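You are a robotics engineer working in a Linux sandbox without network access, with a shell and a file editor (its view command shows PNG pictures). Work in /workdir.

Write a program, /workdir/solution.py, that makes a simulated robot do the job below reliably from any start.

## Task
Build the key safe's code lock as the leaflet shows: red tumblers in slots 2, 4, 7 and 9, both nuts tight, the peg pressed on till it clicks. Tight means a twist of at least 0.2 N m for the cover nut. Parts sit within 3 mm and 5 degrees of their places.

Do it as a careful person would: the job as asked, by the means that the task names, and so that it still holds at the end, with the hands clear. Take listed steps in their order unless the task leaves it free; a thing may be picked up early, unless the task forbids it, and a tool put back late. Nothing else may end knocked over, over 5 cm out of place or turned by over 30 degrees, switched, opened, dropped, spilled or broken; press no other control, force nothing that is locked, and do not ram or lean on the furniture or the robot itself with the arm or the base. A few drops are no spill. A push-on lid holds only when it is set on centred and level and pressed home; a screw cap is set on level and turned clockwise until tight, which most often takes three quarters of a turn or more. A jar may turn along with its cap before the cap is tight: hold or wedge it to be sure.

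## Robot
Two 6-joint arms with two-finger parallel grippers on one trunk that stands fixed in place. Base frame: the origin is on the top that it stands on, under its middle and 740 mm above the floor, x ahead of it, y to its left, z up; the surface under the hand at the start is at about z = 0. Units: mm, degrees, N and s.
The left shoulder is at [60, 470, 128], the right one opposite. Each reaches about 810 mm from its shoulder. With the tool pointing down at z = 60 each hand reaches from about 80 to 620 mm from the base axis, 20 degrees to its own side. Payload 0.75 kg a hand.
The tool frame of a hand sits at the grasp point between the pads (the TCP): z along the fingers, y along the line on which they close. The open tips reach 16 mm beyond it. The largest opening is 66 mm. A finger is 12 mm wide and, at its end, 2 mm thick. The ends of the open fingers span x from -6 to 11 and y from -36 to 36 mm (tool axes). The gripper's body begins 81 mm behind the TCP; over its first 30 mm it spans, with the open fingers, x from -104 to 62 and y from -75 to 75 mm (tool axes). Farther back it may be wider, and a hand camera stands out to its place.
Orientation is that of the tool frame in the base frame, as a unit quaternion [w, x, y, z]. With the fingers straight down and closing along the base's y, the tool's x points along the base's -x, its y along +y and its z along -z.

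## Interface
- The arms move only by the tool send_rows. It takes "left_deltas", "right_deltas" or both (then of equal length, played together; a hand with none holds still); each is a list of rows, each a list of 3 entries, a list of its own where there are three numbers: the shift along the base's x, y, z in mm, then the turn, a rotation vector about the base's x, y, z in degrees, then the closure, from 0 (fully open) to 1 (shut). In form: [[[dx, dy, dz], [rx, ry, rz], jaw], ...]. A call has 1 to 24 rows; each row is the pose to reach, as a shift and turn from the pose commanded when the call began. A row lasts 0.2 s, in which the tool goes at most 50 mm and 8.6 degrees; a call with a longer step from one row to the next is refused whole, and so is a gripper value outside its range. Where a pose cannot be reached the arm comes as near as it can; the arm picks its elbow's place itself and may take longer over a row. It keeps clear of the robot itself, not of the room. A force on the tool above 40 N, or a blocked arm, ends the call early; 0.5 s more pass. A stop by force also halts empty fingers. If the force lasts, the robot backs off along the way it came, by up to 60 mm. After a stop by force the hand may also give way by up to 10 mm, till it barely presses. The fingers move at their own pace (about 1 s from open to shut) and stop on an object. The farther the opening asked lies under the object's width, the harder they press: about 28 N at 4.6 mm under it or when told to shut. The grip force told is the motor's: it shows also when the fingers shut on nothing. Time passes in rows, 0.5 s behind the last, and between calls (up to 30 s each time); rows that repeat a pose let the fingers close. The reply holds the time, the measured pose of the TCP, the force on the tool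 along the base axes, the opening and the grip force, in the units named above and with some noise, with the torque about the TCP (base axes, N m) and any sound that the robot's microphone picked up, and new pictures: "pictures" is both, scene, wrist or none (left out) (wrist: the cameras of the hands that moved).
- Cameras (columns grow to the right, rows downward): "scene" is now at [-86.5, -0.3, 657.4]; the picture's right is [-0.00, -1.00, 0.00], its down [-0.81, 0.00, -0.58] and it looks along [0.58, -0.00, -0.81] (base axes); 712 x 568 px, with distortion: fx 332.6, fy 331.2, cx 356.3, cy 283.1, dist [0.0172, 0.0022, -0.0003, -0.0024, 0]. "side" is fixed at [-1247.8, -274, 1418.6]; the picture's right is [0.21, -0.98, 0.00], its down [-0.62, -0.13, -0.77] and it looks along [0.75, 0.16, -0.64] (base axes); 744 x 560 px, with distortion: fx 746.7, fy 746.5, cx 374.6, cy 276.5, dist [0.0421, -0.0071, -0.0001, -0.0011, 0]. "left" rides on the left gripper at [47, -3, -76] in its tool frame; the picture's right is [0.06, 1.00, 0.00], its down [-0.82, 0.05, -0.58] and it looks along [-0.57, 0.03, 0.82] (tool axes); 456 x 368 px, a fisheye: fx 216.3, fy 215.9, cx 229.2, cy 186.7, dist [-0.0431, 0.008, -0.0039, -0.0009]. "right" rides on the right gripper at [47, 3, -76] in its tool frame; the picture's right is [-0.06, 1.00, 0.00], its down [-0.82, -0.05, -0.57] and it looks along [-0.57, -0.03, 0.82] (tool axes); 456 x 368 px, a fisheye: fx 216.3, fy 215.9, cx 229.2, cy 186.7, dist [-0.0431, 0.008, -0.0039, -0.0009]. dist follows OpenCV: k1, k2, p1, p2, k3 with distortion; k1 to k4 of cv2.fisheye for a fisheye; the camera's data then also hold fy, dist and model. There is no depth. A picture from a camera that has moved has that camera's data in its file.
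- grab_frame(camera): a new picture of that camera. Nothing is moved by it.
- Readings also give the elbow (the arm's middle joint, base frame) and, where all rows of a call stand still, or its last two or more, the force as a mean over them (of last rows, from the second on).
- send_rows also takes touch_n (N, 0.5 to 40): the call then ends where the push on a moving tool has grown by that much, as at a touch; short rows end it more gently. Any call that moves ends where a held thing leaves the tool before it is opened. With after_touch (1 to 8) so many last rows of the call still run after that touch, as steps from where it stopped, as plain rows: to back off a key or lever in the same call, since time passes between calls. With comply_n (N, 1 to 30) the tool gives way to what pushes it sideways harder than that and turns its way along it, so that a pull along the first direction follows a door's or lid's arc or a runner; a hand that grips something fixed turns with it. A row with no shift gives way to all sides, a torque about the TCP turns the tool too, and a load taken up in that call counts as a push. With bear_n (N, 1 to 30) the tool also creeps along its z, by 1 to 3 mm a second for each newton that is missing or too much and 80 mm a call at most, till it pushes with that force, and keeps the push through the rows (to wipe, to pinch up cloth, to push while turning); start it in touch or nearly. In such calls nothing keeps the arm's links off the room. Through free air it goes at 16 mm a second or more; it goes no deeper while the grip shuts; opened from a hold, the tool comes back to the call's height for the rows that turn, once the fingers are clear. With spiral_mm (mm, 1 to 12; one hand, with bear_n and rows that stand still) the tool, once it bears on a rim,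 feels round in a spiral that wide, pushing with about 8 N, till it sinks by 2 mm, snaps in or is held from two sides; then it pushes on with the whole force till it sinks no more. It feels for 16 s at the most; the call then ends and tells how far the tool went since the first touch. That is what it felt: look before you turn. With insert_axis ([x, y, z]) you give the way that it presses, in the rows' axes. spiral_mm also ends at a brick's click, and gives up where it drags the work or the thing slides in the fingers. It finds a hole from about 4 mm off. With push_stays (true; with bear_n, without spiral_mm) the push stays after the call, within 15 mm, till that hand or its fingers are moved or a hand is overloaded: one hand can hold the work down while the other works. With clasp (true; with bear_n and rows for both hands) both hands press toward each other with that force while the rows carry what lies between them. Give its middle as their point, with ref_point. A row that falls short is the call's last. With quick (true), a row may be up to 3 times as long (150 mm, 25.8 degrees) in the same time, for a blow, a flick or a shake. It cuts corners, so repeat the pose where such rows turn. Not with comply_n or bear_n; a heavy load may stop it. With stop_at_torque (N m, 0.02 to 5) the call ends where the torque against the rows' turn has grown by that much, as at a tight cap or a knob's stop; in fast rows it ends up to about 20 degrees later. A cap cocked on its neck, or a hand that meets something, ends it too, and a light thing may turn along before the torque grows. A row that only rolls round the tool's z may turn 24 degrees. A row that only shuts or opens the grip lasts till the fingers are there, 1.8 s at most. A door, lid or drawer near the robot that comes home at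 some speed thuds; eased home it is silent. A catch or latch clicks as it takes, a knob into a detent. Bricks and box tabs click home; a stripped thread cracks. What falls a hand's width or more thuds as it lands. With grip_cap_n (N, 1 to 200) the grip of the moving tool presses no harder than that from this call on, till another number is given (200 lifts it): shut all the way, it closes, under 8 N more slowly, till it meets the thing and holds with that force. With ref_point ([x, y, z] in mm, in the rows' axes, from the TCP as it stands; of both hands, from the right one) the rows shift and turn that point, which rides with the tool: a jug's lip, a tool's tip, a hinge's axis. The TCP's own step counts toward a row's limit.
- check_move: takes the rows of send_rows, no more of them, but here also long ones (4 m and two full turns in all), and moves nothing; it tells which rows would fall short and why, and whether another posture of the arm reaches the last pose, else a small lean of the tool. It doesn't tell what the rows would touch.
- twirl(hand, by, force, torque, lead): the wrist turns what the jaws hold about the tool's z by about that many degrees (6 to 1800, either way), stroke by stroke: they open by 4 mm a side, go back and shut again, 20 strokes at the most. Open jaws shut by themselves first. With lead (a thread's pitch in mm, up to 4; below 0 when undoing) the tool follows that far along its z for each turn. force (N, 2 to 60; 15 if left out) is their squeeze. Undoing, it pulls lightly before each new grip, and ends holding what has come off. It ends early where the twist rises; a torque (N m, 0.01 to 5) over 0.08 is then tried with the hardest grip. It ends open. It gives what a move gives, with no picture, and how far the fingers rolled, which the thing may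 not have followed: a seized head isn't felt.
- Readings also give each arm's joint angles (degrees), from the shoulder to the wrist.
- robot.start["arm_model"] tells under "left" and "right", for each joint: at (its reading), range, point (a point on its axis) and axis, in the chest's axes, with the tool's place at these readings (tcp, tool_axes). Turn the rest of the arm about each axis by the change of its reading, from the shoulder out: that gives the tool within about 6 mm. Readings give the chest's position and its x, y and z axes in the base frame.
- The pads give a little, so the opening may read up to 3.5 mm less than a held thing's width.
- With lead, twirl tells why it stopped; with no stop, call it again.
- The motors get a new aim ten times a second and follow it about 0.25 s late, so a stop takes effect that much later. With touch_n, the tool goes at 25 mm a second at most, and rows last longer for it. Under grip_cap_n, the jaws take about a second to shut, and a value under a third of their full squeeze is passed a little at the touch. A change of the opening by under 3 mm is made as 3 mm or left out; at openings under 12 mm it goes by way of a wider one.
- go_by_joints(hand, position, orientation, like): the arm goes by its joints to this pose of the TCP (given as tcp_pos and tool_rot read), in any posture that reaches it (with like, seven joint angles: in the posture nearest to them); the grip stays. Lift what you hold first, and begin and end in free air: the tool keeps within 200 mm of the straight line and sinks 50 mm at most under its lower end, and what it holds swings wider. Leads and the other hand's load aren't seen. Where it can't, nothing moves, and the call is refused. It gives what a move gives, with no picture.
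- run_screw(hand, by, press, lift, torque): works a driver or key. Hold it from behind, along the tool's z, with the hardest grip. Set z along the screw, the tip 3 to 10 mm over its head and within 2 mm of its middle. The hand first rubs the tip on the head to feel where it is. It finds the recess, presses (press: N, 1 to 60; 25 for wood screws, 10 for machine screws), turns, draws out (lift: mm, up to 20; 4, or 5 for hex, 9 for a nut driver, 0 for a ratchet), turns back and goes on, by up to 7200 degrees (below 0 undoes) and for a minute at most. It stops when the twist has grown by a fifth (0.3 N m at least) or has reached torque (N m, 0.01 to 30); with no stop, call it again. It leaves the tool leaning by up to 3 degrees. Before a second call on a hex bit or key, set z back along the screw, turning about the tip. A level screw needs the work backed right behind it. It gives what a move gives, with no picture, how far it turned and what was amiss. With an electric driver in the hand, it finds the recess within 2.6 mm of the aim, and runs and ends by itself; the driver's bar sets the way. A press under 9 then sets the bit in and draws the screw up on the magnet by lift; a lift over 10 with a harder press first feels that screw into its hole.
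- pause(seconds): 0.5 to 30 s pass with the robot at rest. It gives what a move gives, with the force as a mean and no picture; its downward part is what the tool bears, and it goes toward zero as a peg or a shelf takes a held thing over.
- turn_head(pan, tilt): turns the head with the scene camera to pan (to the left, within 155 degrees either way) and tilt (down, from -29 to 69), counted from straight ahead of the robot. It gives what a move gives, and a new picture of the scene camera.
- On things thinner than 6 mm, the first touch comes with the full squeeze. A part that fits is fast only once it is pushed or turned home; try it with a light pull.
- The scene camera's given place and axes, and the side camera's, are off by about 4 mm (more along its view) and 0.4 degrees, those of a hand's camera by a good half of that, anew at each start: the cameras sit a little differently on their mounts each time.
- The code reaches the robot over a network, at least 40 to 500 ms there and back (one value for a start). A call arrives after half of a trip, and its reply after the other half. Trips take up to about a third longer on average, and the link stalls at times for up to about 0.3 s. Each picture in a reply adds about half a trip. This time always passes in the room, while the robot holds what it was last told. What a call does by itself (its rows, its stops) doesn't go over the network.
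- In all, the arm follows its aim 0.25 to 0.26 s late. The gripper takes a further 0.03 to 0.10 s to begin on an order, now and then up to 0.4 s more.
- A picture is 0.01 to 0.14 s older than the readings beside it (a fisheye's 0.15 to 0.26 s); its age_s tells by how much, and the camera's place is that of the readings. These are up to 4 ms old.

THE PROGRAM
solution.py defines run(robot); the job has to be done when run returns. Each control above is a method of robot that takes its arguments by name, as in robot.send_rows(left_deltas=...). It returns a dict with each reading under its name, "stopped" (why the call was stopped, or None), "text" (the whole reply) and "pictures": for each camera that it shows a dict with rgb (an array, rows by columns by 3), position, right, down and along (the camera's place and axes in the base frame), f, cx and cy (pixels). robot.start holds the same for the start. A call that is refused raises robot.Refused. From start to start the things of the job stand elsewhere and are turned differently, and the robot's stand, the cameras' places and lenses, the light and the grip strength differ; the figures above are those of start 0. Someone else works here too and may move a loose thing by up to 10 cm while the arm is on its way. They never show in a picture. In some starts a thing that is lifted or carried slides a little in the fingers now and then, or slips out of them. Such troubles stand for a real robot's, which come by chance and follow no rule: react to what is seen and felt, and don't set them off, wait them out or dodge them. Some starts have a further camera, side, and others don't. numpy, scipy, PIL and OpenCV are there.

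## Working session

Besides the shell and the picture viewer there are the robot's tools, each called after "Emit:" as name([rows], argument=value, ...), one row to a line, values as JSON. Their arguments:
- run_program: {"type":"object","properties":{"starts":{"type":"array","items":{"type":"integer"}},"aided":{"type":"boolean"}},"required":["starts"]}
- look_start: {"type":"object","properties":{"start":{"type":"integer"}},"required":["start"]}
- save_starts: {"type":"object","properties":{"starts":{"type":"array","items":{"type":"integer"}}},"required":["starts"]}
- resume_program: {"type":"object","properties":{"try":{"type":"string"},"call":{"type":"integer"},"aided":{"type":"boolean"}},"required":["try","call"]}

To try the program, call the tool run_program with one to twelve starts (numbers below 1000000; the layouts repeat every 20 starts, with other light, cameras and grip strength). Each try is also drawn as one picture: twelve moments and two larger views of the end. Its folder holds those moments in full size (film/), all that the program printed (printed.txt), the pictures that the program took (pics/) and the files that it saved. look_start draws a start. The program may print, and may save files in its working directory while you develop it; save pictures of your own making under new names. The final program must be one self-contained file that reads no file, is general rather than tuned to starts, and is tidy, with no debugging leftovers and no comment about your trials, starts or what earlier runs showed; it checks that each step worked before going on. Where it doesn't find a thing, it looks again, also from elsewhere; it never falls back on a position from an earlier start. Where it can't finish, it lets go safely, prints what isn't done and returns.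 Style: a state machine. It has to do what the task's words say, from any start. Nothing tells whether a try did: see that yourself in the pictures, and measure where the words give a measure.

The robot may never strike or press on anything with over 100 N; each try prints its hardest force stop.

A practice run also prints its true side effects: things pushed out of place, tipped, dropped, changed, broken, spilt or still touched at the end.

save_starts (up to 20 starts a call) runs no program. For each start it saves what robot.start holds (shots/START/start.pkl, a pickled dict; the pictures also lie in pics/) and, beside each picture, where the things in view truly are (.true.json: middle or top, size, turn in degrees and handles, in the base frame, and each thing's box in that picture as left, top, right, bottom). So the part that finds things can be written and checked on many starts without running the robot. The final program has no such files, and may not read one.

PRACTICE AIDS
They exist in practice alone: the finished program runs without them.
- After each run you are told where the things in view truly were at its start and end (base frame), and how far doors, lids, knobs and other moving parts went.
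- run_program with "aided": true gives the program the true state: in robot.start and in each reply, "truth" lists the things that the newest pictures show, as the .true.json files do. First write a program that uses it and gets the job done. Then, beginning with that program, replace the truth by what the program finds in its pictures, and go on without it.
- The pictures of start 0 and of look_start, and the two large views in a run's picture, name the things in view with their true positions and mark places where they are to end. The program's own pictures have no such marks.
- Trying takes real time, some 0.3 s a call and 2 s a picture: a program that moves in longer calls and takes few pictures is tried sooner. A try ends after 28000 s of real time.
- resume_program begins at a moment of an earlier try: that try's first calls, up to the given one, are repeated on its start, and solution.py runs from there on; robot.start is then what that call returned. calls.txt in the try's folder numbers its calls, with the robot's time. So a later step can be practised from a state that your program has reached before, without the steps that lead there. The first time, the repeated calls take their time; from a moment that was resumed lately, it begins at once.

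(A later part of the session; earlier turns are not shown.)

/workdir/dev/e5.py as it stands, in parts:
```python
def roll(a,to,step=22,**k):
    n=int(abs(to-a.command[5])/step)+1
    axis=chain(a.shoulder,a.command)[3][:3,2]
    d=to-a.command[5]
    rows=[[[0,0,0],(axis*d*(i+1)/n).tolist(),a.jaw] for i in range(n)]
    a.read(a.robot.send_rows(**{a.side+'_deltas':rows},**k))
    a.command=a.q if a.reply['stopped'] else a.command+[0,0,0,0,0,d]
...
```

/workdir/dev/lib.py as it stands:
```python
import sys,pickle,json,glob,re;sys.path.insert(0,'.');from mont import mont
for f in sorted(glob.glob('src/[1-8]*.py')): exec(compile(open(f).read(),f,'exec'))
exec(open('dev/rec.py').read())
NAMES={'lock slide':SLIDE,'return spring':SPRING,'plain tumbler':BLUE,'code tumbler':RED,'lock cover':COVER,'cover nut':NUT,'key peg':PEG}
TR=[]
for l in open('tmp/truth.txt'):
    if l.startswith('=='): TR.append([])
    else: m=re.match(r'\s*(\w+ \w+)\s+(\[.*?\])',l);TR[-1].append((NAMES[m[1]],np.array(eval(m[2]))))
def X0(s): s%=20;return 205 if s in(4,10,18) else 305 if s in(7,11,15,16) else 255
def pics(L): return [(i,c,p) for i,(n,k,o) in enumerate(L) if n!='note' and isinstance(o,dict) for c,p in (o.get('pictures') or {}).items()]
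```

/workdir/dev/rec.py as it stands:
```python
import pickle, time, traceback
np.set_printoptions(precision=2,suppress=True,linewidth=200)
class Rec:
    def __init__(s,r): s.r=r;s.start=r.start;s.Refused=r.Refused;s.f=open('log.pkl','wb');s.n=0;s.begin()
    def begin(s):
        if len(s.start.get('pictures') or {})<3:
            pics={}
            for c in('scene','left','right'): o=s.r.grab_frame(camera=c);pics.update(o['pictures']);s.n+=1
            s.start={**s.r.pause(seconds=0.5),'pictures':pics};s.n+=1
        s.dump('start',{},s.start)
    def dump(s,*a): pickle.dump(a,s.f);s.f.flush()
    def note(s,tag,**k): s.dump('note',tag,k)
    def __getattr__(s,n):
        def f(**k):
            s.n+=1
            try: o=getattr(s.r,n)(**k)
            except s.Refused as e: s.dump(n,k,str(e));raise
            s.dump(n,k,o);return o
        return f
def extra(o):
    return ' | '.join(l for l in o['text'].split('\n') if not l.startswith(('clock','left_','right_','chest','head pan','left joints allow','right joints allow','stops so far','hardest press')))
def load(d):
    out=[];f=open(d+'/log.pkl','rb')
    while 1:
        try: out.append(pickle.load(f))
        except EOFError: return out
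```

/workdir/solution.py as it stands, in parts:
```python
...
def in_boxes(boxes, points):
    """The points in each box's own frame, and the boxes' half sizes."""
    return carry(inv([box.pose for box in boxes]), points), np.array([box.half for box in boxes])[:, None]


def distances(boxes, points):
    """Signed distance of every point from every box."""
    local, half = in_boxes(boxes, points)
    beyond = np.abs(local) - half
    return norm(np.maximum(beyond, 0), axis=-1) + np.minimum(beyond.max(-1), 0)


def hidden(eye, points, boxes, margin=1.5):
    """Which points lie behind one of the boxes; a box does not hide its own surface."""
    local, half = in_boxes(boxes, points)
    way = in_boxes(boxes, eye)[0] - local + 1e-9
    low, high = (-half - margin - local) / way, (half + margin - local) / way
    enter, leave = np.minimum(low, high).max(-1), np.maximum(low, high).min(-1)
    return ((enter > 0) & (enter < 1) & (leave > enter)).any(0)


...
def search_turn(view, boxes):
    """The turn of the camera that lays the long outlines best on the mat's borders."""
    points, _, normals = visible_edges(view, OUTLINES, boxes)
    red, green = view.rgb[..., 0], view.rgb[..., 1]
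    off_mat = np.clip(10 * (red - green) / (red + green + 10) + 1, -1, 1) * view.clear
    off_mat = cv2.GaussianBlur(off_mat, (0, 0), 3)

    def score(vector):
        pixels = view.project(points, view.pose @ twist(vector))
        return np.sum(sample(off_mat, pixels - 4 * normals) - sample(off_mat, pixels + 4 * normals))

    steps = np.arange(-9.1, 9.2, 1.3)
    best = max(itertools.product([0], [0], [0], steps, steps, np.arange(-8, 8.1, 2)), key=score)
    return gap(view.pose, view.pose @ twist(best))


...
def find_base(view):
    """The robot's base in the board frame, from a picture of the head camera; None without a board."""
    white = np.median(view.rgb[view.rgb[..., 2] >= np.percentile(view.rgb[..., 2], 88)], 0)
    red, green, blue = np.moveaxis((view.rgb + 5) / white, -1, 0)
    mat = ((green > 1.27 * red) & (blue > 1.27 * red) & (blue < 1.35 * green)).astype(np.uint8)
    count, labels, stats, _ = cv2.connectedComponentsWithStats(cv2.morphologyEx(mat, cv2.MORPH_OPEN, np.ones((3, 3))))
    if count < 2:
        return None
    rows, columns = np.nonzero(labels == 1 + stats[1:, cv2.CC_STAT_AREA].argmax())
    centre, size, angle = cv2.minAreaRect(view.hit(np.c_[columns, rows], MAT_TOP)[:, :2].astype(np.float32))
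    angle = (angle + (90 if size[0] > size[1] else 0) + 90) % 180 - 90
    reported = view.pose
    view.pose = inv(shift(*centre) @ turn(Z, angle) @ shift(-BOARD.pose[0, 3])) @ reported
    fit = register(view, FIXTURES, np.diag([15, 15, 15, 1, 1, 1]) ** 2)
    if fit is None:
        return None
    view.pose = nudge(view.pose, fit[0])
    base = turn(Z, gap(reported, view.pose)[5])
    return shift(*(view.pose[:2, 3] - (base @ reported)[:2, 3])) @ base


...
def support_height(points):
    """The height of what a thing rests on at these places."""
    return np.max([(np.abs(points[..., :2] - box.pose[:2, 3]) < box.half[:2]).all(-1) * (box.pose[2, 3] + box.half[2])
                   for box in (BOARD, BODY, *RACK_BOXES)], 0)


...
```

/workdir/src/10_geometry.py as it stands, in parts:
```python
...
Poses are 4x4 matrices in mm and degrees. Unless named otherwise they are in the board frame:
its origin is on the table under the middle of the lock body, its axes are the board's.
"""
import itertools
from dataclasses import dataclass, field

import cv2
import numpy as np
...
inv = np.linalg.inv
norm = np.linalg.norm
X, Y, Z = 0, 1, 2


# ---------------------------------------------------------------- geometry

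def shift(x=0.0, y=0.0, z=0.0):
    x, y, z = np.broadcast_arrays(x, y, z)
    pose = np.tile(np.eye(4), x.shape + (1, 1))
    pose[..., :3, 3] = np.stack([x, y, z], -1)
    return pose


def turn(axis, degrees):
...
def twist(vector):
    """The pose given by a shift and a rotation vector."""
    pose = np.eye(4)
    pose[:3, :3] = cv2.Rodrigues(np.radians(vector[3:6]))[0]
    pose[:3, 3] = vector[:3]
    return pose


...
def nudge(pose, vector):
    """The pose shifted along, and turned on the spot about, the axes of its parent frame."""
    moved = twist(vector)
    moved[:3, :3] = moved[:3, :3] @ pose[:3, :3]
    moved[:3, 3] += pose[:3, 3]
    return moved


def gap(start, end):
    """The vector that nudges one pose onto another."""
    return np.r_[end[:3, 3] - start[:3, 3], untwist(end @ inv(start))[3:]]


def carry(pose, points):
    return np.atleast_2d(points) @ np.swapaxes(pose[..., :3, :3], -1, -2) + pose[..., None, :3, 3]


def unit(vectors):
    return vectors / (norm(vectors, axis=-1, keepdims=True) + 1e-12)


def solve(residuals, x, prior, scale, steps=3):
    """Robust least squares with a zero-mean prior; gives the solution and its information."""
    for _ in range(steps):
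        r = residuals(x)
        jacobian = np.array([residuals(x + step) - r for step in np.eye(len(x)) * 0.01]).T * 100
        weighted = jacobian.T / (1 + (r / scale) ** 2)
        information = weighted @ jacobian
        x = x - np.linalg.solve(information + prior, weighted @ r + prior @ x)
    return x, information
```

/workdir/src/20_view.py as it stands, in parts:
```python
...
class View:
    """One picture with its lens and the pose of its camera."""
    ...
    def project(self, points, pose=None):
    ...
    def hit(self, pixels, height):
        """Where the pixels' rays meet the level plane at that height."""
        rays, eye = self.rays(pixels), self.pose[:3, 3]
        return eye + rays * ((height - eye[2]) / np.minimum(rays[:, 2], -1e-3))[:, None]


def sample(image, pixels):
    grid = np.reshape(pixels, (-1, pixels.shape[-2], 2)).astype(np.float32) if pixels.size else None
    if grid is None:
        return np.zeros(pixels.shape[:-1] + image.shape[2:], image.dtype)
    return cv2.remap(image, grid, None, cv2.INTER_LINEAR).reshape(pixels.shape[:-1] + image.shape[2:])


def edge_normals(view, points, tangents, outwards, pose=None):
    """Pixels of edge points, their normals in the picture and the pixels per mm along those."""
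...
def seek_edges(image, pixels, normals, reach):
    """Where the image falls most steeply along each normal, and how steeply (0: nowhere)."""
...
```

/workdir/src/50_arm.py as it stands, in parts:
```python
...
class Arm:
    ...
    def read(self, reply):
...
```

View /workdir/tmp/a.png

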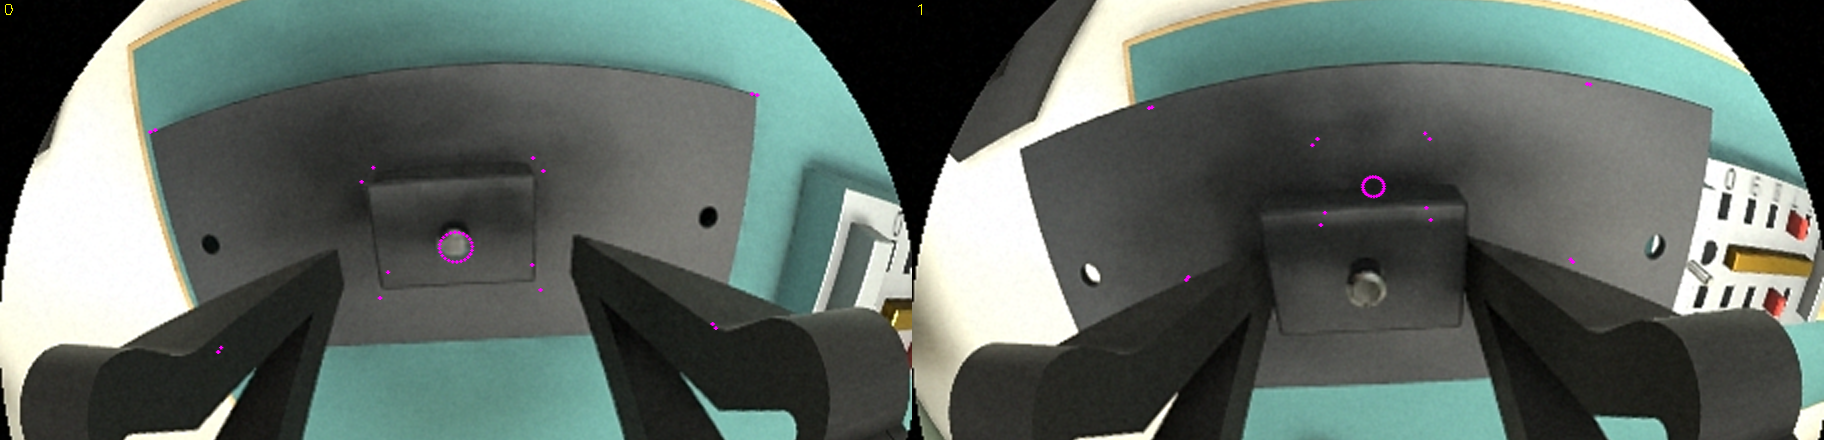

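```bash
cd /workdir && mkdir -p old && cp -r src old/src_v0 && python - <<'E'
s=open('src/10_geometry.py').read()
s=s.replace("from dataclasses import dataclass, field\n","from dataclasses import dataclass\nfrom enum import Enum\n")
s=s.replace("its origin is on the table under the middle of the lock body, its axes are the board's.","its origin is on the table under the place of the lock case, its axes are the work board's.")
s=s.replace('''X, Y, Z = 0, 1, 2
''','''X, Y, Z = 0, 1, 2


class Setback(Exception):
    """Something did not go as expected; the job looks again and goes on from there."""
''')
s=s.replace('''def solve(''','''def angle_between(a, b):
    return np.degrees(np.arccos(np.clip(np.sum(unit(a) * unit(b), -1), -1, 1)))


def tilt_of(pose):
    """How far the pose's z axis is off the vertical, be it up or down."""
    return np.degrees(np.arccos(np.abs(pose[..., 2, 2]).clip(0, 1)))


def grid(*axes):
    return np.array(list(itertools.product(*axes)), float)


def solve(''')
open('src/10_geometry.py','w').write(s)
E
cat > src/30_board.py <<'E'
# ---------------------------------------------------------------- the board and the lock case

MAT_TOP, CASE_TOP, RAIL_TOP, STUD_TOP, RACK_TOP = 12.0, 37.0, 52.0, 72.0, 21.3
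SLOTS = {digit: (28.0 if i < 5 else -28.0, 50.0 - 25 * (i % 5))
         for i, digit in enumerate((1, 2, 3, 4, 5, 6, 7, 8, 9, 0))}
CODE = (2, 4, 7, 9)
CHANNEL, POCKET, STUDS = (0.0, 11.0), (0.0, -55.0), ((0.0, 83.0), (0.0, -83.0))
RACKS = ((-45.0, 230.0), (45.0, 230.0))


@dataclass(eq=False)
class Box:
    pose: np.ndarray
    half: np.ndarray


def block(centre, half_x, half_y, top, bottom=0.0):
    return Box(shift(*centre, (top + bottom) / 2), np.array([half_x, half_y, (top - bottom) / 2]))


def moved(pose, boxes):
    return [Box(pose @ box.pose, box.half) for box in boxes]


BOARD = block((45, 0), 160, 350, MAT_TOP, -50)
BOARD_BOXES = [block((0, 0), 2000, 2000, 0, -200), BOARD] + [block(rack, 16, 98, RACK_TOP) for rack in RACKS]
CASE_BOXES = [block((0, 0), 52, 98, CASE_TOP)] + [block(stud, 39.4, 7.1, RAIL_TOP) for stud in STUDS]
STUD_BOXES = [block(stud, 3, 3, STUD_TOP) for stud in STUDS]


def in_boxes(boxes, points):
    """The points in each box's own frame, and the boxes' half sizes."""
    return carry(inv([box.pose for box in boxes]), points), np.array([box.half for box in boxes])[:, None]


def distances(boxes, points):
    """Signed distance of every point from every box."""
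    local, half = in_boxes(boxes, points)
    x, y, z = np.moveaxis(np.abs(local) - half, -1, 0)
    return np.sqrt(x.clip(0) ** 2 + y.clip(0) ** 2 + z.clip(0) ** 2) + np.maximum(np.maximum(x, y), z).clip(None, 0)


def hidden(eye, points, boxes, margin=1.5):
    """Which points lie behind one of the boxes; a box does not hide its own surface."""
    local, half = in_boxes(boxes, points)
    way = in_boxes(boxes, eye)[0] - local + 1e-9
    low, high = (-half - margin - local) / way, (half + margin - local) / way
    enter, leave = np.minimum(low, high).max(-1), np.maximum(low, high).min(-1)
    return ((enter > 0) & (enter < 1) & (leave > enter)).any(0)


def rim(centre, half_x, half_y, height, spacing, hole=False):
    """Edge points of a level rectangle: place, and direction from bright to dark."""
    rows = []
    for normal in np.array([(1, 0), (-1, 0), (0, 1), (0, -1)]):
        side = np.abs(normal[::-1]) * (half_x, half_y)
        for t in np.linspace(-1, 1, max(4, int(2 * side.max() / spacing) + 1))[1:-1]:
            rows.append([*(centre + normal * (half_x, half_y) + t * side), height, *(-normal if hole else normal), 0])
    return np.array(rows)


def bench_edges():
    """Edge points, their directions, which are the case's, and which show only if a wall faces the camera."""
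    around = carry(turn(Z, np.arange(0, 360, 30)), [1, 0, 0])[:, 0]
    board = [rim((45, 0), 156, 346, MAT_TOP, 10, hole=True)] + [rim(rack, 16, 98, RACK_TOP, 9) for rack in RACKS]
    board_rims = [rim((x, y + 40 * i), 7.5, 4.5, RACK_TOP, 4, hole=True) for x, y in RACKS for i in range(-2, 3)]
    case_rims = [rim(slot, 7.55, 4.7, CASE_TOP, 3, hole=True) for slot in SLOTS.values()]
    case_rims += [rim(stud, 39.4, 7.1, RAIL_TOP, 7) for stud in STUDS]
    case_rims += [rim(CHANNEL, 6.6, 50.7, CASE_TOP, 6, hole=True), np.c_[(*POCKET, CASE_TOP) + 7.6 * around, -around]]
    groups = [np.vstack(board), np.vstack(board_rims), rim((0, 0), 52, 98, CASE_TOP, 6), np.vstack(case_rims)]
    group = np.repeat(np.arange(4), [len(rows) for rows in groups])
    return *np.split(np.vstack(groups), 2, 1), group >= 2, group % 2 == 1


EDGES, EDGE_OUTWARDS, ON_CASE, NEEDS_WALL = bench_edges()
EDGE_BIAS = 0.14


class Bench:
    """Where the lock case and the parts are, as far as it is known."""

    def __init__(self):
        self.case = np.eye(4)
        self.case_spread = np.zeros((3, 3))
        self.parts = []

    def doubt_case(self, mm):
        """The case stands loose on the board, so it may have slid by about that much."""
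        self.case_spread += np.diag([mm, mm, mm / 2]) ** 2

    def fixtures(self):
        return BOARD_BOXES + moved(self.case, CASE_BOXES + STUD_BOXES)

    def boxes(self, *but):
        parts = [part for part in self.parts if part not in but]
        return self.fixtures() + [box for part in parts for box in moved(part.pose, part.kind.boxes)]

    def support_height(self, points):
        """The height of what a thing rests on at these places."""
        boxes = BOARD_BOXES + moved(self.case, CASE_BOXES[:1])
        boxes += [moved(part.pose, COVER.boxes)[0] for part in self.parts if part.kind is COVER]
        local, half = in_boxes(boxes, points)
        tops = np.array([[box.pose[2, 3] + box.half[2]] for box in boxes])
        return np.max((np.abs(local) < half)[..., :2].all(-1) * tops, 0)

    def shifted_case(self, x):
        return nudge(self.case, [x[0], x[1], 0, 0, 0, x[2]])

    def edges(self, case, chosen=slice(None)):
        return np.where(ON_CASE[chosen, None], carry(case, EDGES[chosen]), EDGES[chosen])

    def visible_edges(self, view, case, boxes):
        points = self.edges(case)
        outwards = np.where(ON_CASE[:, None], EDGE_OUTWARDS @ case[:3, :3].T, EDGE_OUTWARDS)
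        pixels, normals, gain = edge_normals(view, points, np.cross(outwards, [0, 0, 1]), outwards)
        to_eye = view.pose[:3, 3] - points
        wall_pixels = 10 * view.focal[0] * np.sum(to_eye * outwards, 1) / np.sum(to_eye ** 2, 1)
        seen = (sample(view.clear, pixels) > 0) & (gain > 0.25) & (~NEEDS_WALL | (wall_pixels > 3))
        seen[seen] = ~hidden(view.pose[:3, 3], points[seen], boxes)
        return np.flatnonzero(seen), pixels[seen], normals[seen]

    def search_turn(self, view):
        """The turn of the camera that lays the long outlines best on the mat's borders."""
        chosen, _, normals = self.visible_edges(view, self.case, self.boxes())
        points, normals = self.edges(self.case, chosen)[~NEEDS_WALL[chosen]], normals[~NEEDS_WALL[chosen]]
        red, green = view.rgb[..., 0], view.rgb[..., 1]
        off_mat = np.clip(10 * (red - green) / (red + green + 10) + 1, -1, 1) * view.clear
        off_mat = cv2.GaussianBlur(off_mat, (0, 0), 3)

        def score(vector):
            pixels = view.project(points, view.pose @ twist(vector))
            return np.sum(sample(off_mat, pixels - 4 * normals) - sample(off_mat, pixels + 4 * normals))

        steps = np.arange(-9.1, 9.2, 1.3)
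        best = max(grid([0], [0], [0], steps, steps, np.arange(-8, 8.1, 2)), key=score)
        return gap(view.pose, view.pose @ twist(best))

    def register(self, view, covariance, lost=False):
        """Corrects camera and case by the edges in the picture. Gives the information on the camera, or None."""
        guess, boxes = view.pose, self.boxes()
        image = view.rgb[..., 0] / max(np.percentile(view.rgb[::4, ::4, 0], 90), 60)
        self.doubt_case(0.08)
        prior = np.zeros((9, 9))
        prior[:6, :6], prior[6:, 6:] = inv(covariance), inv(self.case_spread)
        x = np.r_[self.search_turn(view) if lost else np.zeros(6), 0, 0, 0]
        for reach in (12, 8, 5, 3, 2, 2) if lost else (7, 4, 2, 2):
            view.pose = nudge(guess, x)
            expected, pixels, normals = self.visible_edges(view, self.shifted_case(x[6:]), boxes)
            view.pose = guess
            found, strength = seek_edges(image, pixels, normals, reach)
            chosen, found, normals = (a[strength > 0.03] for a in (expected, found, normals))
            if len(chosen) < 15:
                return None

            def residuals(x):
                projected = view.project(self.edges(self.shifted_case(x[6:]), chosen), nudge(guess, x))
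                return np.sum((projected - found) * normals, 1) + EDGE_BIAS

            x, information = solve(residuals, x, prior / 2, reach / 4)
        if np.sum(np.abs(residuals(x)) < 1) < 0.5 * len(expected):
            return None
        view.pose, self.case = nudge(guess, x), self.shifted_case(x[6:])
        posterior = inv(2 * information + prior)
        self.case_spread = posterior[6:, 6:]
        return inv(posterior[:6, :6]) - prior[:6, :6]

    def find_base(self, view):
        """The robot's base in the board frame, from a picture of the head camera; None without a board."""
        white = np.median(view.rgb[view.rgb[..., 2] >= np.percentile(view.rgb[..., 2], 88)], 0)
        red, green, blue = np.moveaxis((view.rgb + 5) / white, -1, 0)
        mat = ((green > 1.27 * red) & (blue > 1.27 * red) & (blue < 1.35 * green)).astype(np.uint8)
        count, labels, stats, _ = cv2.connectedComponentsWithStats(cv2.morphologyEx(mat, cv2.MORPH_OPEN, disc(3)))
        if count < 2:
            return None
        rows, columns = np.nonzero(labels == 1 + stats[1:, cv2.CC_STAT_AREA].argmax())
        centre, size, angle = cv2.minAreaRect(view.hit(np.c_[columns, rows], MAT_TOP)[:, :2].astype(np.float32))
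        angle = (angle + (90 if size[0] > size[1] else 0) + 90) % 180 - 90
        reported = view.pose
        view.pose = inv(shift(*centre) @ turn(Z, angle) @ shift(-BOARD.pose[0, 3])) @ reported
        if self.register(view, np.diag([15, 15, 15, 1, 1, 1]) ** 2) is None:
            return None
        base = turn(Z, gap(reported, view.pose)[5])
        return shift(*(view.pose[:2, 3] - (base @ reported)[:2, 3])) @ base


E
python - <<'E'
s=open('src/20_view.py').read()
s=s.replace('''    grid = np.reshape(pixels, (-1, pixels.shape[-2], 2)).astype(np.float32) if pixels.size else None
    if grid is None:
        return np.zeros(pixels.shape[:-1] + image.shape[2:], image.dtype)
    return cv2.remap(image, grid, None, cv2.INTER_LINEAR).reshape(pixels.shape[:-1] + image.shape[2:])
''','''    if not pixels.size:
        return np.zeros(pixels.shape[:-1] + image.shape[2:], image.dtype)
    places = np.reshape(pixels, (-1, pixels.shape[-2], 2)).astype(np.float32)
    return cv2.remap(image, places, None, cv2.INTER_LINEAR).reshape(pixels.shape[:-1] + image.shape[2:])


def disc(size):
    return cv2.getStructuringElement(cv2.MORPH_ELLIPSE, (int(size) | 1,) * 2)
''')
open('src/20_view.py','w').write(s)
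E
cat > src/40_parts.py <<'E'
# ---------------------------------------------------------------- the parts

def chamfered(half, inset=0.0, length=0.0):
    """Corners of a block whose top and bottom ends taper."""
    x, y, z = half
    signs = grid((1, -1), (1, -1), (1, -1))
    return np.vstack([signs * (x, y, z - length), signs * (x - inset, y - inset, z)])


def lathe(*profile):
    """Corners of a turned shape, from pairs of radius and height."""
    return carry(turn(Z, np.arange(0, 360, 15)), [(radius, 0, height) for radius, height in profile]).reshape(-1, 3)


@dataclass
class Pinch:
    """Two opposite faces to grip, across y of the frame, with their half size and the spots (x, z) for the pads."""
    frame: np.ndarray
    width: float
    face: tuple
    spots: np.ndarray
    cost: float = 0.0


def all_round(width, heights):
    return [Pinch(turn(Z, spin), width, (99, 99), grid([0], heights)) for spin in range(0, 180, 15)]


@dataclass(eq=False)
class Kind:
    """A sort of part. Its frame is in the middle of its bounding box, with z up as it is built in.

    rests holds the ways it can lie, in groups by the number of quarter turns that bring it upright.
    """
    name: str
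    colour: str
    pieces: list
    rests: list
    pinches: list
    round: bool = False
    reversible: bool = True

    def __post_init__(self):
        self.corners = np.vstack(self.pieces)
        self.half = self.corners.max(0)
        self.boxes = [Box(shift(*(p.max(0) + p.min(0)) / 2), np.ptp(p, axis=0) / 2) for p in self.pieces]
        self.symmetries = turn(Z, np.arange(0, 360, 15 if self.round else 180 if self.reversible else 360))
        if self.reversible:
            self.symmetries = np.vstack([self.symmetries, self.symmetries @ turn(X, 180)])

    def quarter_turns(self, pose):
        ups = pose[2, :3] @ self.symmetries[:, :3, :3]
        return np.argmax([max(np.max(ups @ rest[2, :3]) for rest in group) for group in self.rests])


@dataclass(eq=False)
class Part:
    kind: Kind
    pose: np.ndarray
    score: float = 0.0
    exact: bool = False
    seated: bool = False

    @property
    def centre(self):
        return self.pose[:3, 3]


UPRIGHT, ON_SIDE, ON_END, INVERTED = np.eye(4), turn(X, 90), turn(Y, 90), turn(X, 180)
TUMBLER = ([chamfered((7, 4, 14), 1.3, 2.5)], [[UPRIGHT], [ON_SIDE, ON_END]],
           [Pinch(UPRIGHT, 8, (7, 11.5), grid((-3, 0, 3), (-7, 0, 7))),
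            Pinch(turn(Z, 90), 14, (4, 11.5), grid((-3.5, -2, 0, 2, 3.5), (-7, 0, 7))),
            Pinch(ON_SIDE, 28, (6, 3), grid((-2, 0, 2), (-2, 0, 2)), 2)])
RED, BLUE = Kind("red tumbler", "red", *TUMBLER), Kind("blue tumbler", "blue", *TUMBLER)
SLIDE = Kind("slide", "yellow", [chamfered((50, 6, 12), 1.3, 2)], [[UPRIGHT], [ON_END], [ON_SIDE]],
             [Pinch(UPRIGHT, 12, (50, 10), grid((-20, 0, 20), (-6, 0, 6))),
              Pinch(ON_SIDE, 24, (49, 5), grid((-20, 0, 20), (-2, 0, 2)))])
SPRING = Kind("spring", "steel", [lathe((7, -13), (7, 13))], [[UPRIGHT], [ON_SIDE]],
              all_round(14, (-8, 0, 8)), round=True)
NUT = Kind("nut", "yellow", [lathe((13.2, -2.5), (13.2, 6.5)), lathe((8, -6.5), (8, -2.5))],
           [[UPRIGHT], [ON_SIDE], [INVERTED]], all_round(26, (1,)), round=True, reversible=False)
PEG = Kind("peg", "yellow", [lathe((9, -13), (9, -0.8)), lathe((5.2, -1), (5.2, 10)), lathe((7.9, 9.6), (7.9, 13))],
           [[UPRIGHT], [turn(X, 94)], [INVERTED]], all_round(18, (-6,)), round=True, reversible=False)
COVER = Kind("cover", "black",
             [chamfered((45, 98, 2)) - (0, 0, 11), chamfered((16, 22, 6)) - (0, 0, 3), lathe((3.5, 3), (3.5, 13))],
             [[UPRIGHT]], [Pinch(UPRIGHT, 44, (16, 9), grid([0], [-2.5])),
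                           Pinch(turn(Z, 90), 32, (22, 9), grid([0], [-2.5]), 3)], reversible=False)
KINDS = [COVER, SLIDE, NUT, PEG, RED, BLUE, SPRING]


# ---------------------------------------------------------------- finding the parts

MAT_GRID = grid(range(-105, 200, 8), range(-340, 341, 8), [MAT_TOP])


def tints(rgb):
    """For each colour, a contrast that is about zero or less on table, mat, wood and metal."""
    red, green, blue = np.moveaxis(rgb, -1, 0)
    return {"red": red - 1.7 * green + 0.7 * blue, "blue": blue - green,
            "yellow": green - blue - 1.4 * np.maximum(red - green, 0)}


def add_cues(view):
    """Gives a placed view, for each colour, a vote from -1 to 1 per pixel and an image for exact edges."""
    pixels = view.project(MAT_GRID)
    mat = sample(view.rgb, pixels)[sample(view.clear, pixels) > 0]
    mat = np.vstack([mat[(mat[:, 1] > 1.2 * mat[:, 0]) & (mat[:, 1] > 25)], (80, 117, 110)])
    balance = (65, 100, 102) / np.median(mat / mat[:, 1:2], 0) / np.percentile(mat[:, 1], 75)
    rgb = view.rgb * balance.astype(np.float32)
    log = np.log(rgb + 4)
    chroma, view.edges = tints(log), tints(rgb)
    view.votes = {colour: ((chroma[colour] - limit) / 0.1).clip(-1, 1)
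                  for colour, limit in (("red", 0.2), ("blue", 0.17), ("yellow", 0.35))}
    view.votes["red"] = np.minimum(view.votes["red"], (log[..., 0] - log[..., 2]) / 0.1).clip(-1, 1)
    view.votes["yellow"][(view.rgb[..., 1] > 240) & (chroma["yellow"] > 0.12) & (chroma["yellow"] < 0.4)] = 0.3
    grey = np.minimum((log[..., 0] - log[..., 1] + 0.3) / 0.06, (0.2 - np.abs(chroma["blue"])) / 0.06)
    grey = np.minimum(grey, -view.votes["red"]).clip(-1, 1)
    size = 7 if view.fisheye else 3
    light = log[..., 1]
    groove = np.minimum((cv2.morphologyEx(light, cv2.MORPH_CLOSE, disc(5 * size)) - light - 0.4) / 0.1, grey)
    if not view.fisheye:
        speck = grey - cv2.dilate(cv2.morphologyEx(grey, cv2.MORPH_OPEN, disc(13)), disc(3)) - 1
        groove = np.maximum(groove, speck)
    steel = np.minimum(cv2.dilate(groove, disc(size)), cv2.morphologyEx(grey, cv2.MORPH_CLOSE, disc(size)))
    view.votes["steel"] = cv2.morphologyEx(steel, cv2.MORPH_OPEN, disc(size)).clip(-1, 1)
    view.votes["black"] = np.minimum(grey, (4.65 - light) / 0.1).clip(-1, 1)
    for colour in ("steel", "black"):
        view.edges[colour] = 15 * cv2.GaussianBlur(view.votes[colour], (0, 0), 1)
    for votes in view.votes.values():
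        votes *= view.clear
    return view


def outline(view, kind, pose, count=48):
    """Points on the part's outline as the camera sees it: in its own frame, as pixels, and their normals."""
    eye = carry(inv(pose), view.pose[:3, 3])[0]
    ahead = unit(-eye)
    across = np.linalg.svd(ahead[None])[2][1:] * norm(eye)

    def flat(points):
        return ((points - eye) @ across.T / np.maximum((points - eye) @ ahead, 1)[:, None]).astype(np.float32)

    rings = [piece[cv2.convexHull(flat(piece), returnPoints=False)[:, 0]] for piece in kind.pieces]
    lengths = [np.r_[0, np.cumsum(norm(flat(np.roll(ring, -1, 0)) - flat(ring), axis=1))] for ring in rings]
    spacing = min(max(length[-1] for length in lengths) / count, 4)
    rows = []
    for ring, length in zip(rings, lengths):
        places = np.arange(spacing / 2, length[-1], spacing)
        index = np.searchsorted(length, places) - 1
        sides = np.roll(ring, -1, 0)[index] - ring[index]
        points = ring[index] + sides * ((places - length[index]) / np.diff(length)[index])[:, None]
        others = [flat(other) for other in rings if other is not ring]
        free = [all(cv2.pointPolygonTest(other, point, True) < -0.7 for other in others)
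                for point in flat(points).tolist()]
        rows.append(np.hstack([points, unit(sides), unit(points - ring.mean(0))])[free])
    points, tangents, outwards = np.split(np.vstack(rows), 3, 1)
    pixels, normals, _ = edge_normals(view, points, tangents, outwards, inv(pose) @ view.pose)
    return points, pixels, normals


def refine(views, kind, pose, boxes, freedom, reaches=(4, 2, 2)):
    """Fits the outline in all views. The rows of freedom are the ways in which the pose may be off.

    Gives the pose and the share of the outline that lies on edges.
    """
    x, met, seen, whole = np.zeros(7), 0, 0, 0
    prior = np.diag(np.r_[np.zeros(6), 8.0])
    prior[:6, :6] = inv(freedom.T @ freedom) / 2
    for stage, reach in enumerate(reaches):
        matches, seen, whole = [], 0, 0
        for view in views:
            points, pixels, normals = outline(view, kind, nudge(pose, x))
            shown = sample(view.clear, pixels) > 0
            shown &= ~hidden(view.pose[:3, 3], carry(nudge(pose, x), points), boxes, 0.3)
            seen, whole = seen + shown.sum(), whole + len(shown)
            votes = view.votes[kind.colour]
            image = view.edges[kind.colour] if stage >= len(reaches) - 2 else 15 * votes
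            found, strength = seek_edges(image, pixels[shown], normals[shown], reach)
            good = (strength > 1.5) & (sample(votes, found - (2.5 if view.fisheye else 1.2) * normals[shown]) > -0.5)
            matches.append((view, points[shown][good], found[good], normals[shown][good]))

        def residuals(x):
            trial, blur = nudge(pose, x), x[6]
            return blur + np.concatenate([np.sum((view.project(carry(trial, points)) - found) * normals, 1)
                                          for view, points, found, normals in matches])

        x = solve(residuals, x, prior, reach / 3)[0]
        x[6] = np.clip(x[6], -0.6, 0.6)
        met = np.sum(np.exp(-residuals(x) ** 2 / 2))
    return nudge(pose, x), met / max(seen, 0.2 * whole)


def rested(kind, rotation, point, height):
    """The pose in which the part, so turned, rests at that place on a surface of that height."""
    return shift(point[0], point[1], height - carry(rotation, kind.corners)[:, 2].min()) @ rotation


def paint(image, view, pieces, pose, origin=(0, 0)):
    for piece in pieces:
        pixels = np.round((view.project(carry(pose, piece)) - origin) * 16).astype(np.int32)
        cv2.fillConvexPoly(image, cv2.convexHull(pixels), 1, cv2.LINE_8, 4)
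    return image


def postures(kind, leaning):
    """The turns in which a part may be found: resting on a face, or leaning anyhow."""
    rests = sum(kind.rests, [])
    if leaning:
        rests = [turn(X, tilt) @ turn(Z, spin) for tilt in range(0, 91 if kind.reversible else 181, 30)
                 for spin in ([0] if kind.round or tilt == 0 else range(0, 180, 45))]
    step = 30 if leaning else 6 if kind.half.max() > 30 else 15
    span = 90 if kind is COVER or kind.reversible and not leaning else 180
    return [turn(Z, yaw) @ rest for rest in rests
            for yaw in ([0] if kind.round and tilt_of(rest) < 1 else range(-span, span, step))]


RESTING, PROPPED, LEANING = (np.diag(spread) for spread in (
    (6, 6, 0.2, 0.3, 0.3, 20), (6, 6, 4, 1.5, 1.5, 20), (6, 6, 6, 20, 20, 20)))


def match(bench, views, votes, kind, point, leaning):
    """The part of that kind which fits best near the point, and the votes that it covers in square mm."""
    steps = np.arange(-18, 18.1, 1.5) * (2.5 if kind is COVER else 1)
    places = grid(point[0] + steps, point[1] + steps, range(-12, 25, 3) if leaning else [6 if kind is COVER else 0])
    places[:, 2] = (places[:, 2] + bench.support_height(places)).clip(0)
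    support = bench.support_height(point)[0]
    guesses = []
    for rotation in postures(kind, leaning):
        pose, covered = rested(kind, rotation, point, support), 0
        centres = places + (0, 0, pose[2, 3] - support)
        for view, image in zip(views, votes):
            scale = view.focal[0] / norm(view.pose[:3, 3] - point)
            size, reach = int(1.3 * norm(kind.half) * scale) + 2, int(1.7 * steps[-1] * scale) + 2
            middle = view.project(pose[:3, 3])
            shape = paint(np.zeros((2 * size + 1,) * 2, np.float32), view, kind.pieces, pose, middle - size)
            window = cv2.getRectSubPix(image, (2 * (size + reach) + 1,) * 2, middle.tolist())
            response = cv2.matchTemplate(window, shape, cv2.TM_CCORR) / float(scale ** 2 * len(views))
            covered += sample(response, view.project(centres) - middle + reach)
        guesses.append((covered.max(), shift(*centres[covered.argmax()]) @ rotation))
    guesses.sort(key=lambda guess: -guess[0])
    close = views[0].fisheye
    freedom = LEANING if leaning else PROPPED if kind is COVER and close else RESTING
    fits = []
    for covered, pose in guesses[:(8 if leaning else 4) if close else 1]:
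        pose, score = refine(views, kind, pose, bench.boxes(), freedom, (7, 4, 3, 2, 2) if close else (2, 2))
        fits.append((Part(kind, pose, score, close and score > 0.5), covered))
    return max(fits, key=lambda fit: fit[0].score)


def find_parts(bench, views, within, kinds):
    """Adds to the bench the parts of these kinds that show at places for which within() holds."""
    for colour in dict.fromkeys(kind.colour for kind in kinds):
        votes = [view.votes[colour].copy() for view in views]
        open_pixels = [(image > 0).astype(np.uint8) for image in votes]

        def explain(pieces, pose):
            for view, image, pixels in zip(views, votes, open_pixels):
                shape = paint(np.zeros_like(pixels), view, pieces, pose)
                image[shape > 0] = 0
                pixels[cv2.dilate(shape, disc(7 if view.fisheye else 3)) > 0] = 0

        for part in bench.parts:
            if part.kind.colour == colour or colour == "steel":
                explain(part.kind.pieces, part.pose)
        if colour in ("steel", "black"):
            for box in bench.fixtures()[2:]:
                explain([chamfered(box.half)], box.pose)
        for view, pixels in zip(views, open_pixels):
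            for _ in range(20):
                _, labels, stats, middles = cv2.connectedComponentsWithStats(pixels)
                middles = np.nan_to_num(middles)
                points = view.hit(middles, bench.support_height(view.hit(middles, 25)) + 10)
                areas = stats[:, cv2.CC_STAT_AREA] * (norm(points - view.pose[:3, 3], axis=1) / view.focal[0]) ** 2
                areas *= within(points) & (np.arange(len(areas)) > 0)
                blob = areas.argmax()
                if areas[blob] < (4000 if colour == "black" else 60 if view.fisheye else 30):
                    break
                sorts = [kind for kind in kinds if kind.colour == colour and (kind is not SLIDE or areas[blob] > 400)]
                best = None
                for leaning in (False, True)[:1 + (view.fisheye and colour != "black")] if sorts else ():
                    fits = [match(bench, views, votes, kind, points[blob], leaning) for kind in sorts]
                    part, covered = max(fits, key=lambda fit: fit[1] * (fit[0].score + 0.3))
                    if covered > 0 and part.score > (best.score + 0.1 if best else 0.25):
                        best = part
                    if part.score > 0.7:
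                        break
                before = pixels[labels == blob].sum()
                if best:
                    bench.parts.append(best)
                    explain(best.kind.pieces, best.pose)
                if pixels[labels == blob].sum() > 0.85 * before:
                    pixels[labels == blob] = 0


E
cat > dev/t_scene.py <<'E'
exec(open('dev/lib.py').read())
for s in range(20):
    o=pickle.load(open(f'shots/{s}/start.pkl','rb'));t=time.time()
    B=Bench();v=View(o['pictures']['scene']);b=B.find_base(v);add_cues(v);x0=X0(s)
    def within(p):
        q=carry(inv(b),p);return (p[:,0]<235)&(q[:,0]>30)&(np.abs(p[:,1])<480)&(np.hypot(q[:,0],q[:,1])>55)&(np.hypot(q[:,0]-60,np.abs(q[:,1])-470)>115)
    find_parts(B,[v],within,KINDS);out=[];es=[];ps=B.parts
    for k,c in TR[s]:
        c=c-[x0,0,0];m=[p for p in ps if p.kind.colour==k.colour and norm((p.centre-c)[:2])<15]
        if m: m=min(m,key=lambda p:norm(p.centre-c));ps.remove(m);es.append(norm((m.centre-c)[:2]));out+=[f'(spring {m.score:.2f})']*(k is SPRING)
        else: out.append(f'MISS {k.name} {c}')
    print(s,round(time.time()-t,1),np.median(es).round(1),max(es).round(1),*out,'| extra',*[f'{p.kind.name}{p.centre[:2].astype(int)} {p.score:.2f}' for p in ps if not(p.kind is SPRING and p.centre[0]<-85)],sum(p.kind is SPRING and p.centre[0]<-85 for p in ps))
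E
python dev/t_scene.py
```

```text
0 0.8 1.1 6.1 (spring 0.97) | extra spring[ 56 343] 0.54 spring[-35 192] 0.36 spring[-19 273] 0.39 spring[-35 224] 0.36 spring[ 187 -197] 0.30 spring[ 73 249] 0.43 spring[-34 285] 0.29 spring[-27 141] 0.36 2
1 0.8 1.7 5.2 (spring 0.87) | extra red tumbler[-136    1] 0.83 spring[-63 342] 0.71 spring[ 26 358] 0.66 11
2 0.8 1.7 5.9 (spring 0.93) | extra spring[-51 329] 0.53 spring[112 235] 0.49 spring[-34 264] 0.39 spring[ 23 -96] 0.48 spring[ 40 322] 0.49 6
3 0.8 1.8 10.1 (spring 0.99) MISS blue tumbler [-140.   14.   14.] | extra spring[ 60 340] 0.83 spring[142 359] 0.49 spring[  77 -350] 0.69 spring[-15 215] 0.60 spring[-34 255] 0.39 spring[-78 176] 0.69 9
4 0.8 0.9 3.4 (spring 0.96) | extra spring[ 99 277] 0.60 spring[105  -3] 0.39 14
5 0.8 1.1 6.9 (spring 0.94) | extra spring[-13 117] 0.33 spring[ 65 178] 0.52 1
6 0.8 0.5 7.7 (spring 0.95) | extra cover[263 -38] 0.28 spring[ 29 361] 0.36 spring[ 73 246] 0.43 spring[ 37 360] 0.41 spring[-35 294] 0.42 spring[ 54 176] 0.26 1
7 0.9 1.4 12.3 (spring 0.85) MISS red tumbler [ 73. 109.  26.] | extra nut[147  -4] 0.66 nut[130  -5] 0.75 spring[ 59 340] 0.93 spring[58 94] 0.79 spring[-49 322] 0.48 spring[186   4] 0.74 9
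8 0.8 1.4 6.1 (spring 0.91) | extra spring[ 99 360] 0.28 spring[ 10 347] 0.33 spring[102 360] 0.32 spring[ 26 359] 0.51 spring[ 58 197] 0.54 spring[ 29 316] 0.27 2
9 0.9 0.9 6.6 (spring 0.92) | extra spring[137 344] 0.67 2
10 0.7 0.7 5.7 (spring 0.88) | extra 1
11 0.7 1.6 10.9 (spring 0.96) | extra spring[ 42 334] 0.86 spring[ 69 339] 0.42 spring[-36 324] 0.55 spring[ 62 273] 0.76 7
12 0.7 0.7 9.1 (spring 0.93) | extra spring[-23 346] 0.62 spring[-35 232] 0.36 spring[ 72 278] 0.41 spring[-34 266] 0.35 spring[-14 361] 0.57 spring[ 40 324] 0.36 spring[  1 352] 0.35 2
13 0.8 1.9 5.7 (spring 0.96) | extra spring[ 39 325] 0.63 10
14 0.7 0.8 6.2 (spring 0.98) | extra spring[179 240] 0.52 1
15 0.8 1.1 5.4 (spring 0.94) | extra spring[ 233 -254] 0.80 spring[ 112 -360] 0.48 spring[-36 141] 0.47 spring[-35 263] 0.38 spring[-67 318] 0.30 spring[ 87 248] 0.45 8
16 0.7 1.0 2.7 (spring 0.96) | extra spring[ 41 325] 0.70 spring[ 70 262] 0.72 spring[-48 322] 0.49 2
17 0.7 1.1 10.8 (spring 0.54) | extra spring[226  29] 0.25 spring[222  20] 0.29 spring[ 28 353] 0.44 spring[-35 226] 0.35 spring[ 54 151] 0.35 spring[-35 199] 0.35 3
18 0.7 0.7 5.4 MISS spring [219.  59.   7.] | extra spring[196 -48] 0.73 spring[-28 340] 0.69 spring[ 177 -251] 0.49 spring[ 39 325] 0.56 8
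19 0.8 1.2 9.8 (spring 0.98) | extra spring[ 32 325] 0.64 spring[-38 322] 0.54 spring[-34 242] 0.38 spring[-34 284] 0.39 spring[-34 197] 0.36 spring[ 48 326] 0.47 spring[-36 141] 0.50 spring[ 53 160] 0.37 1
```

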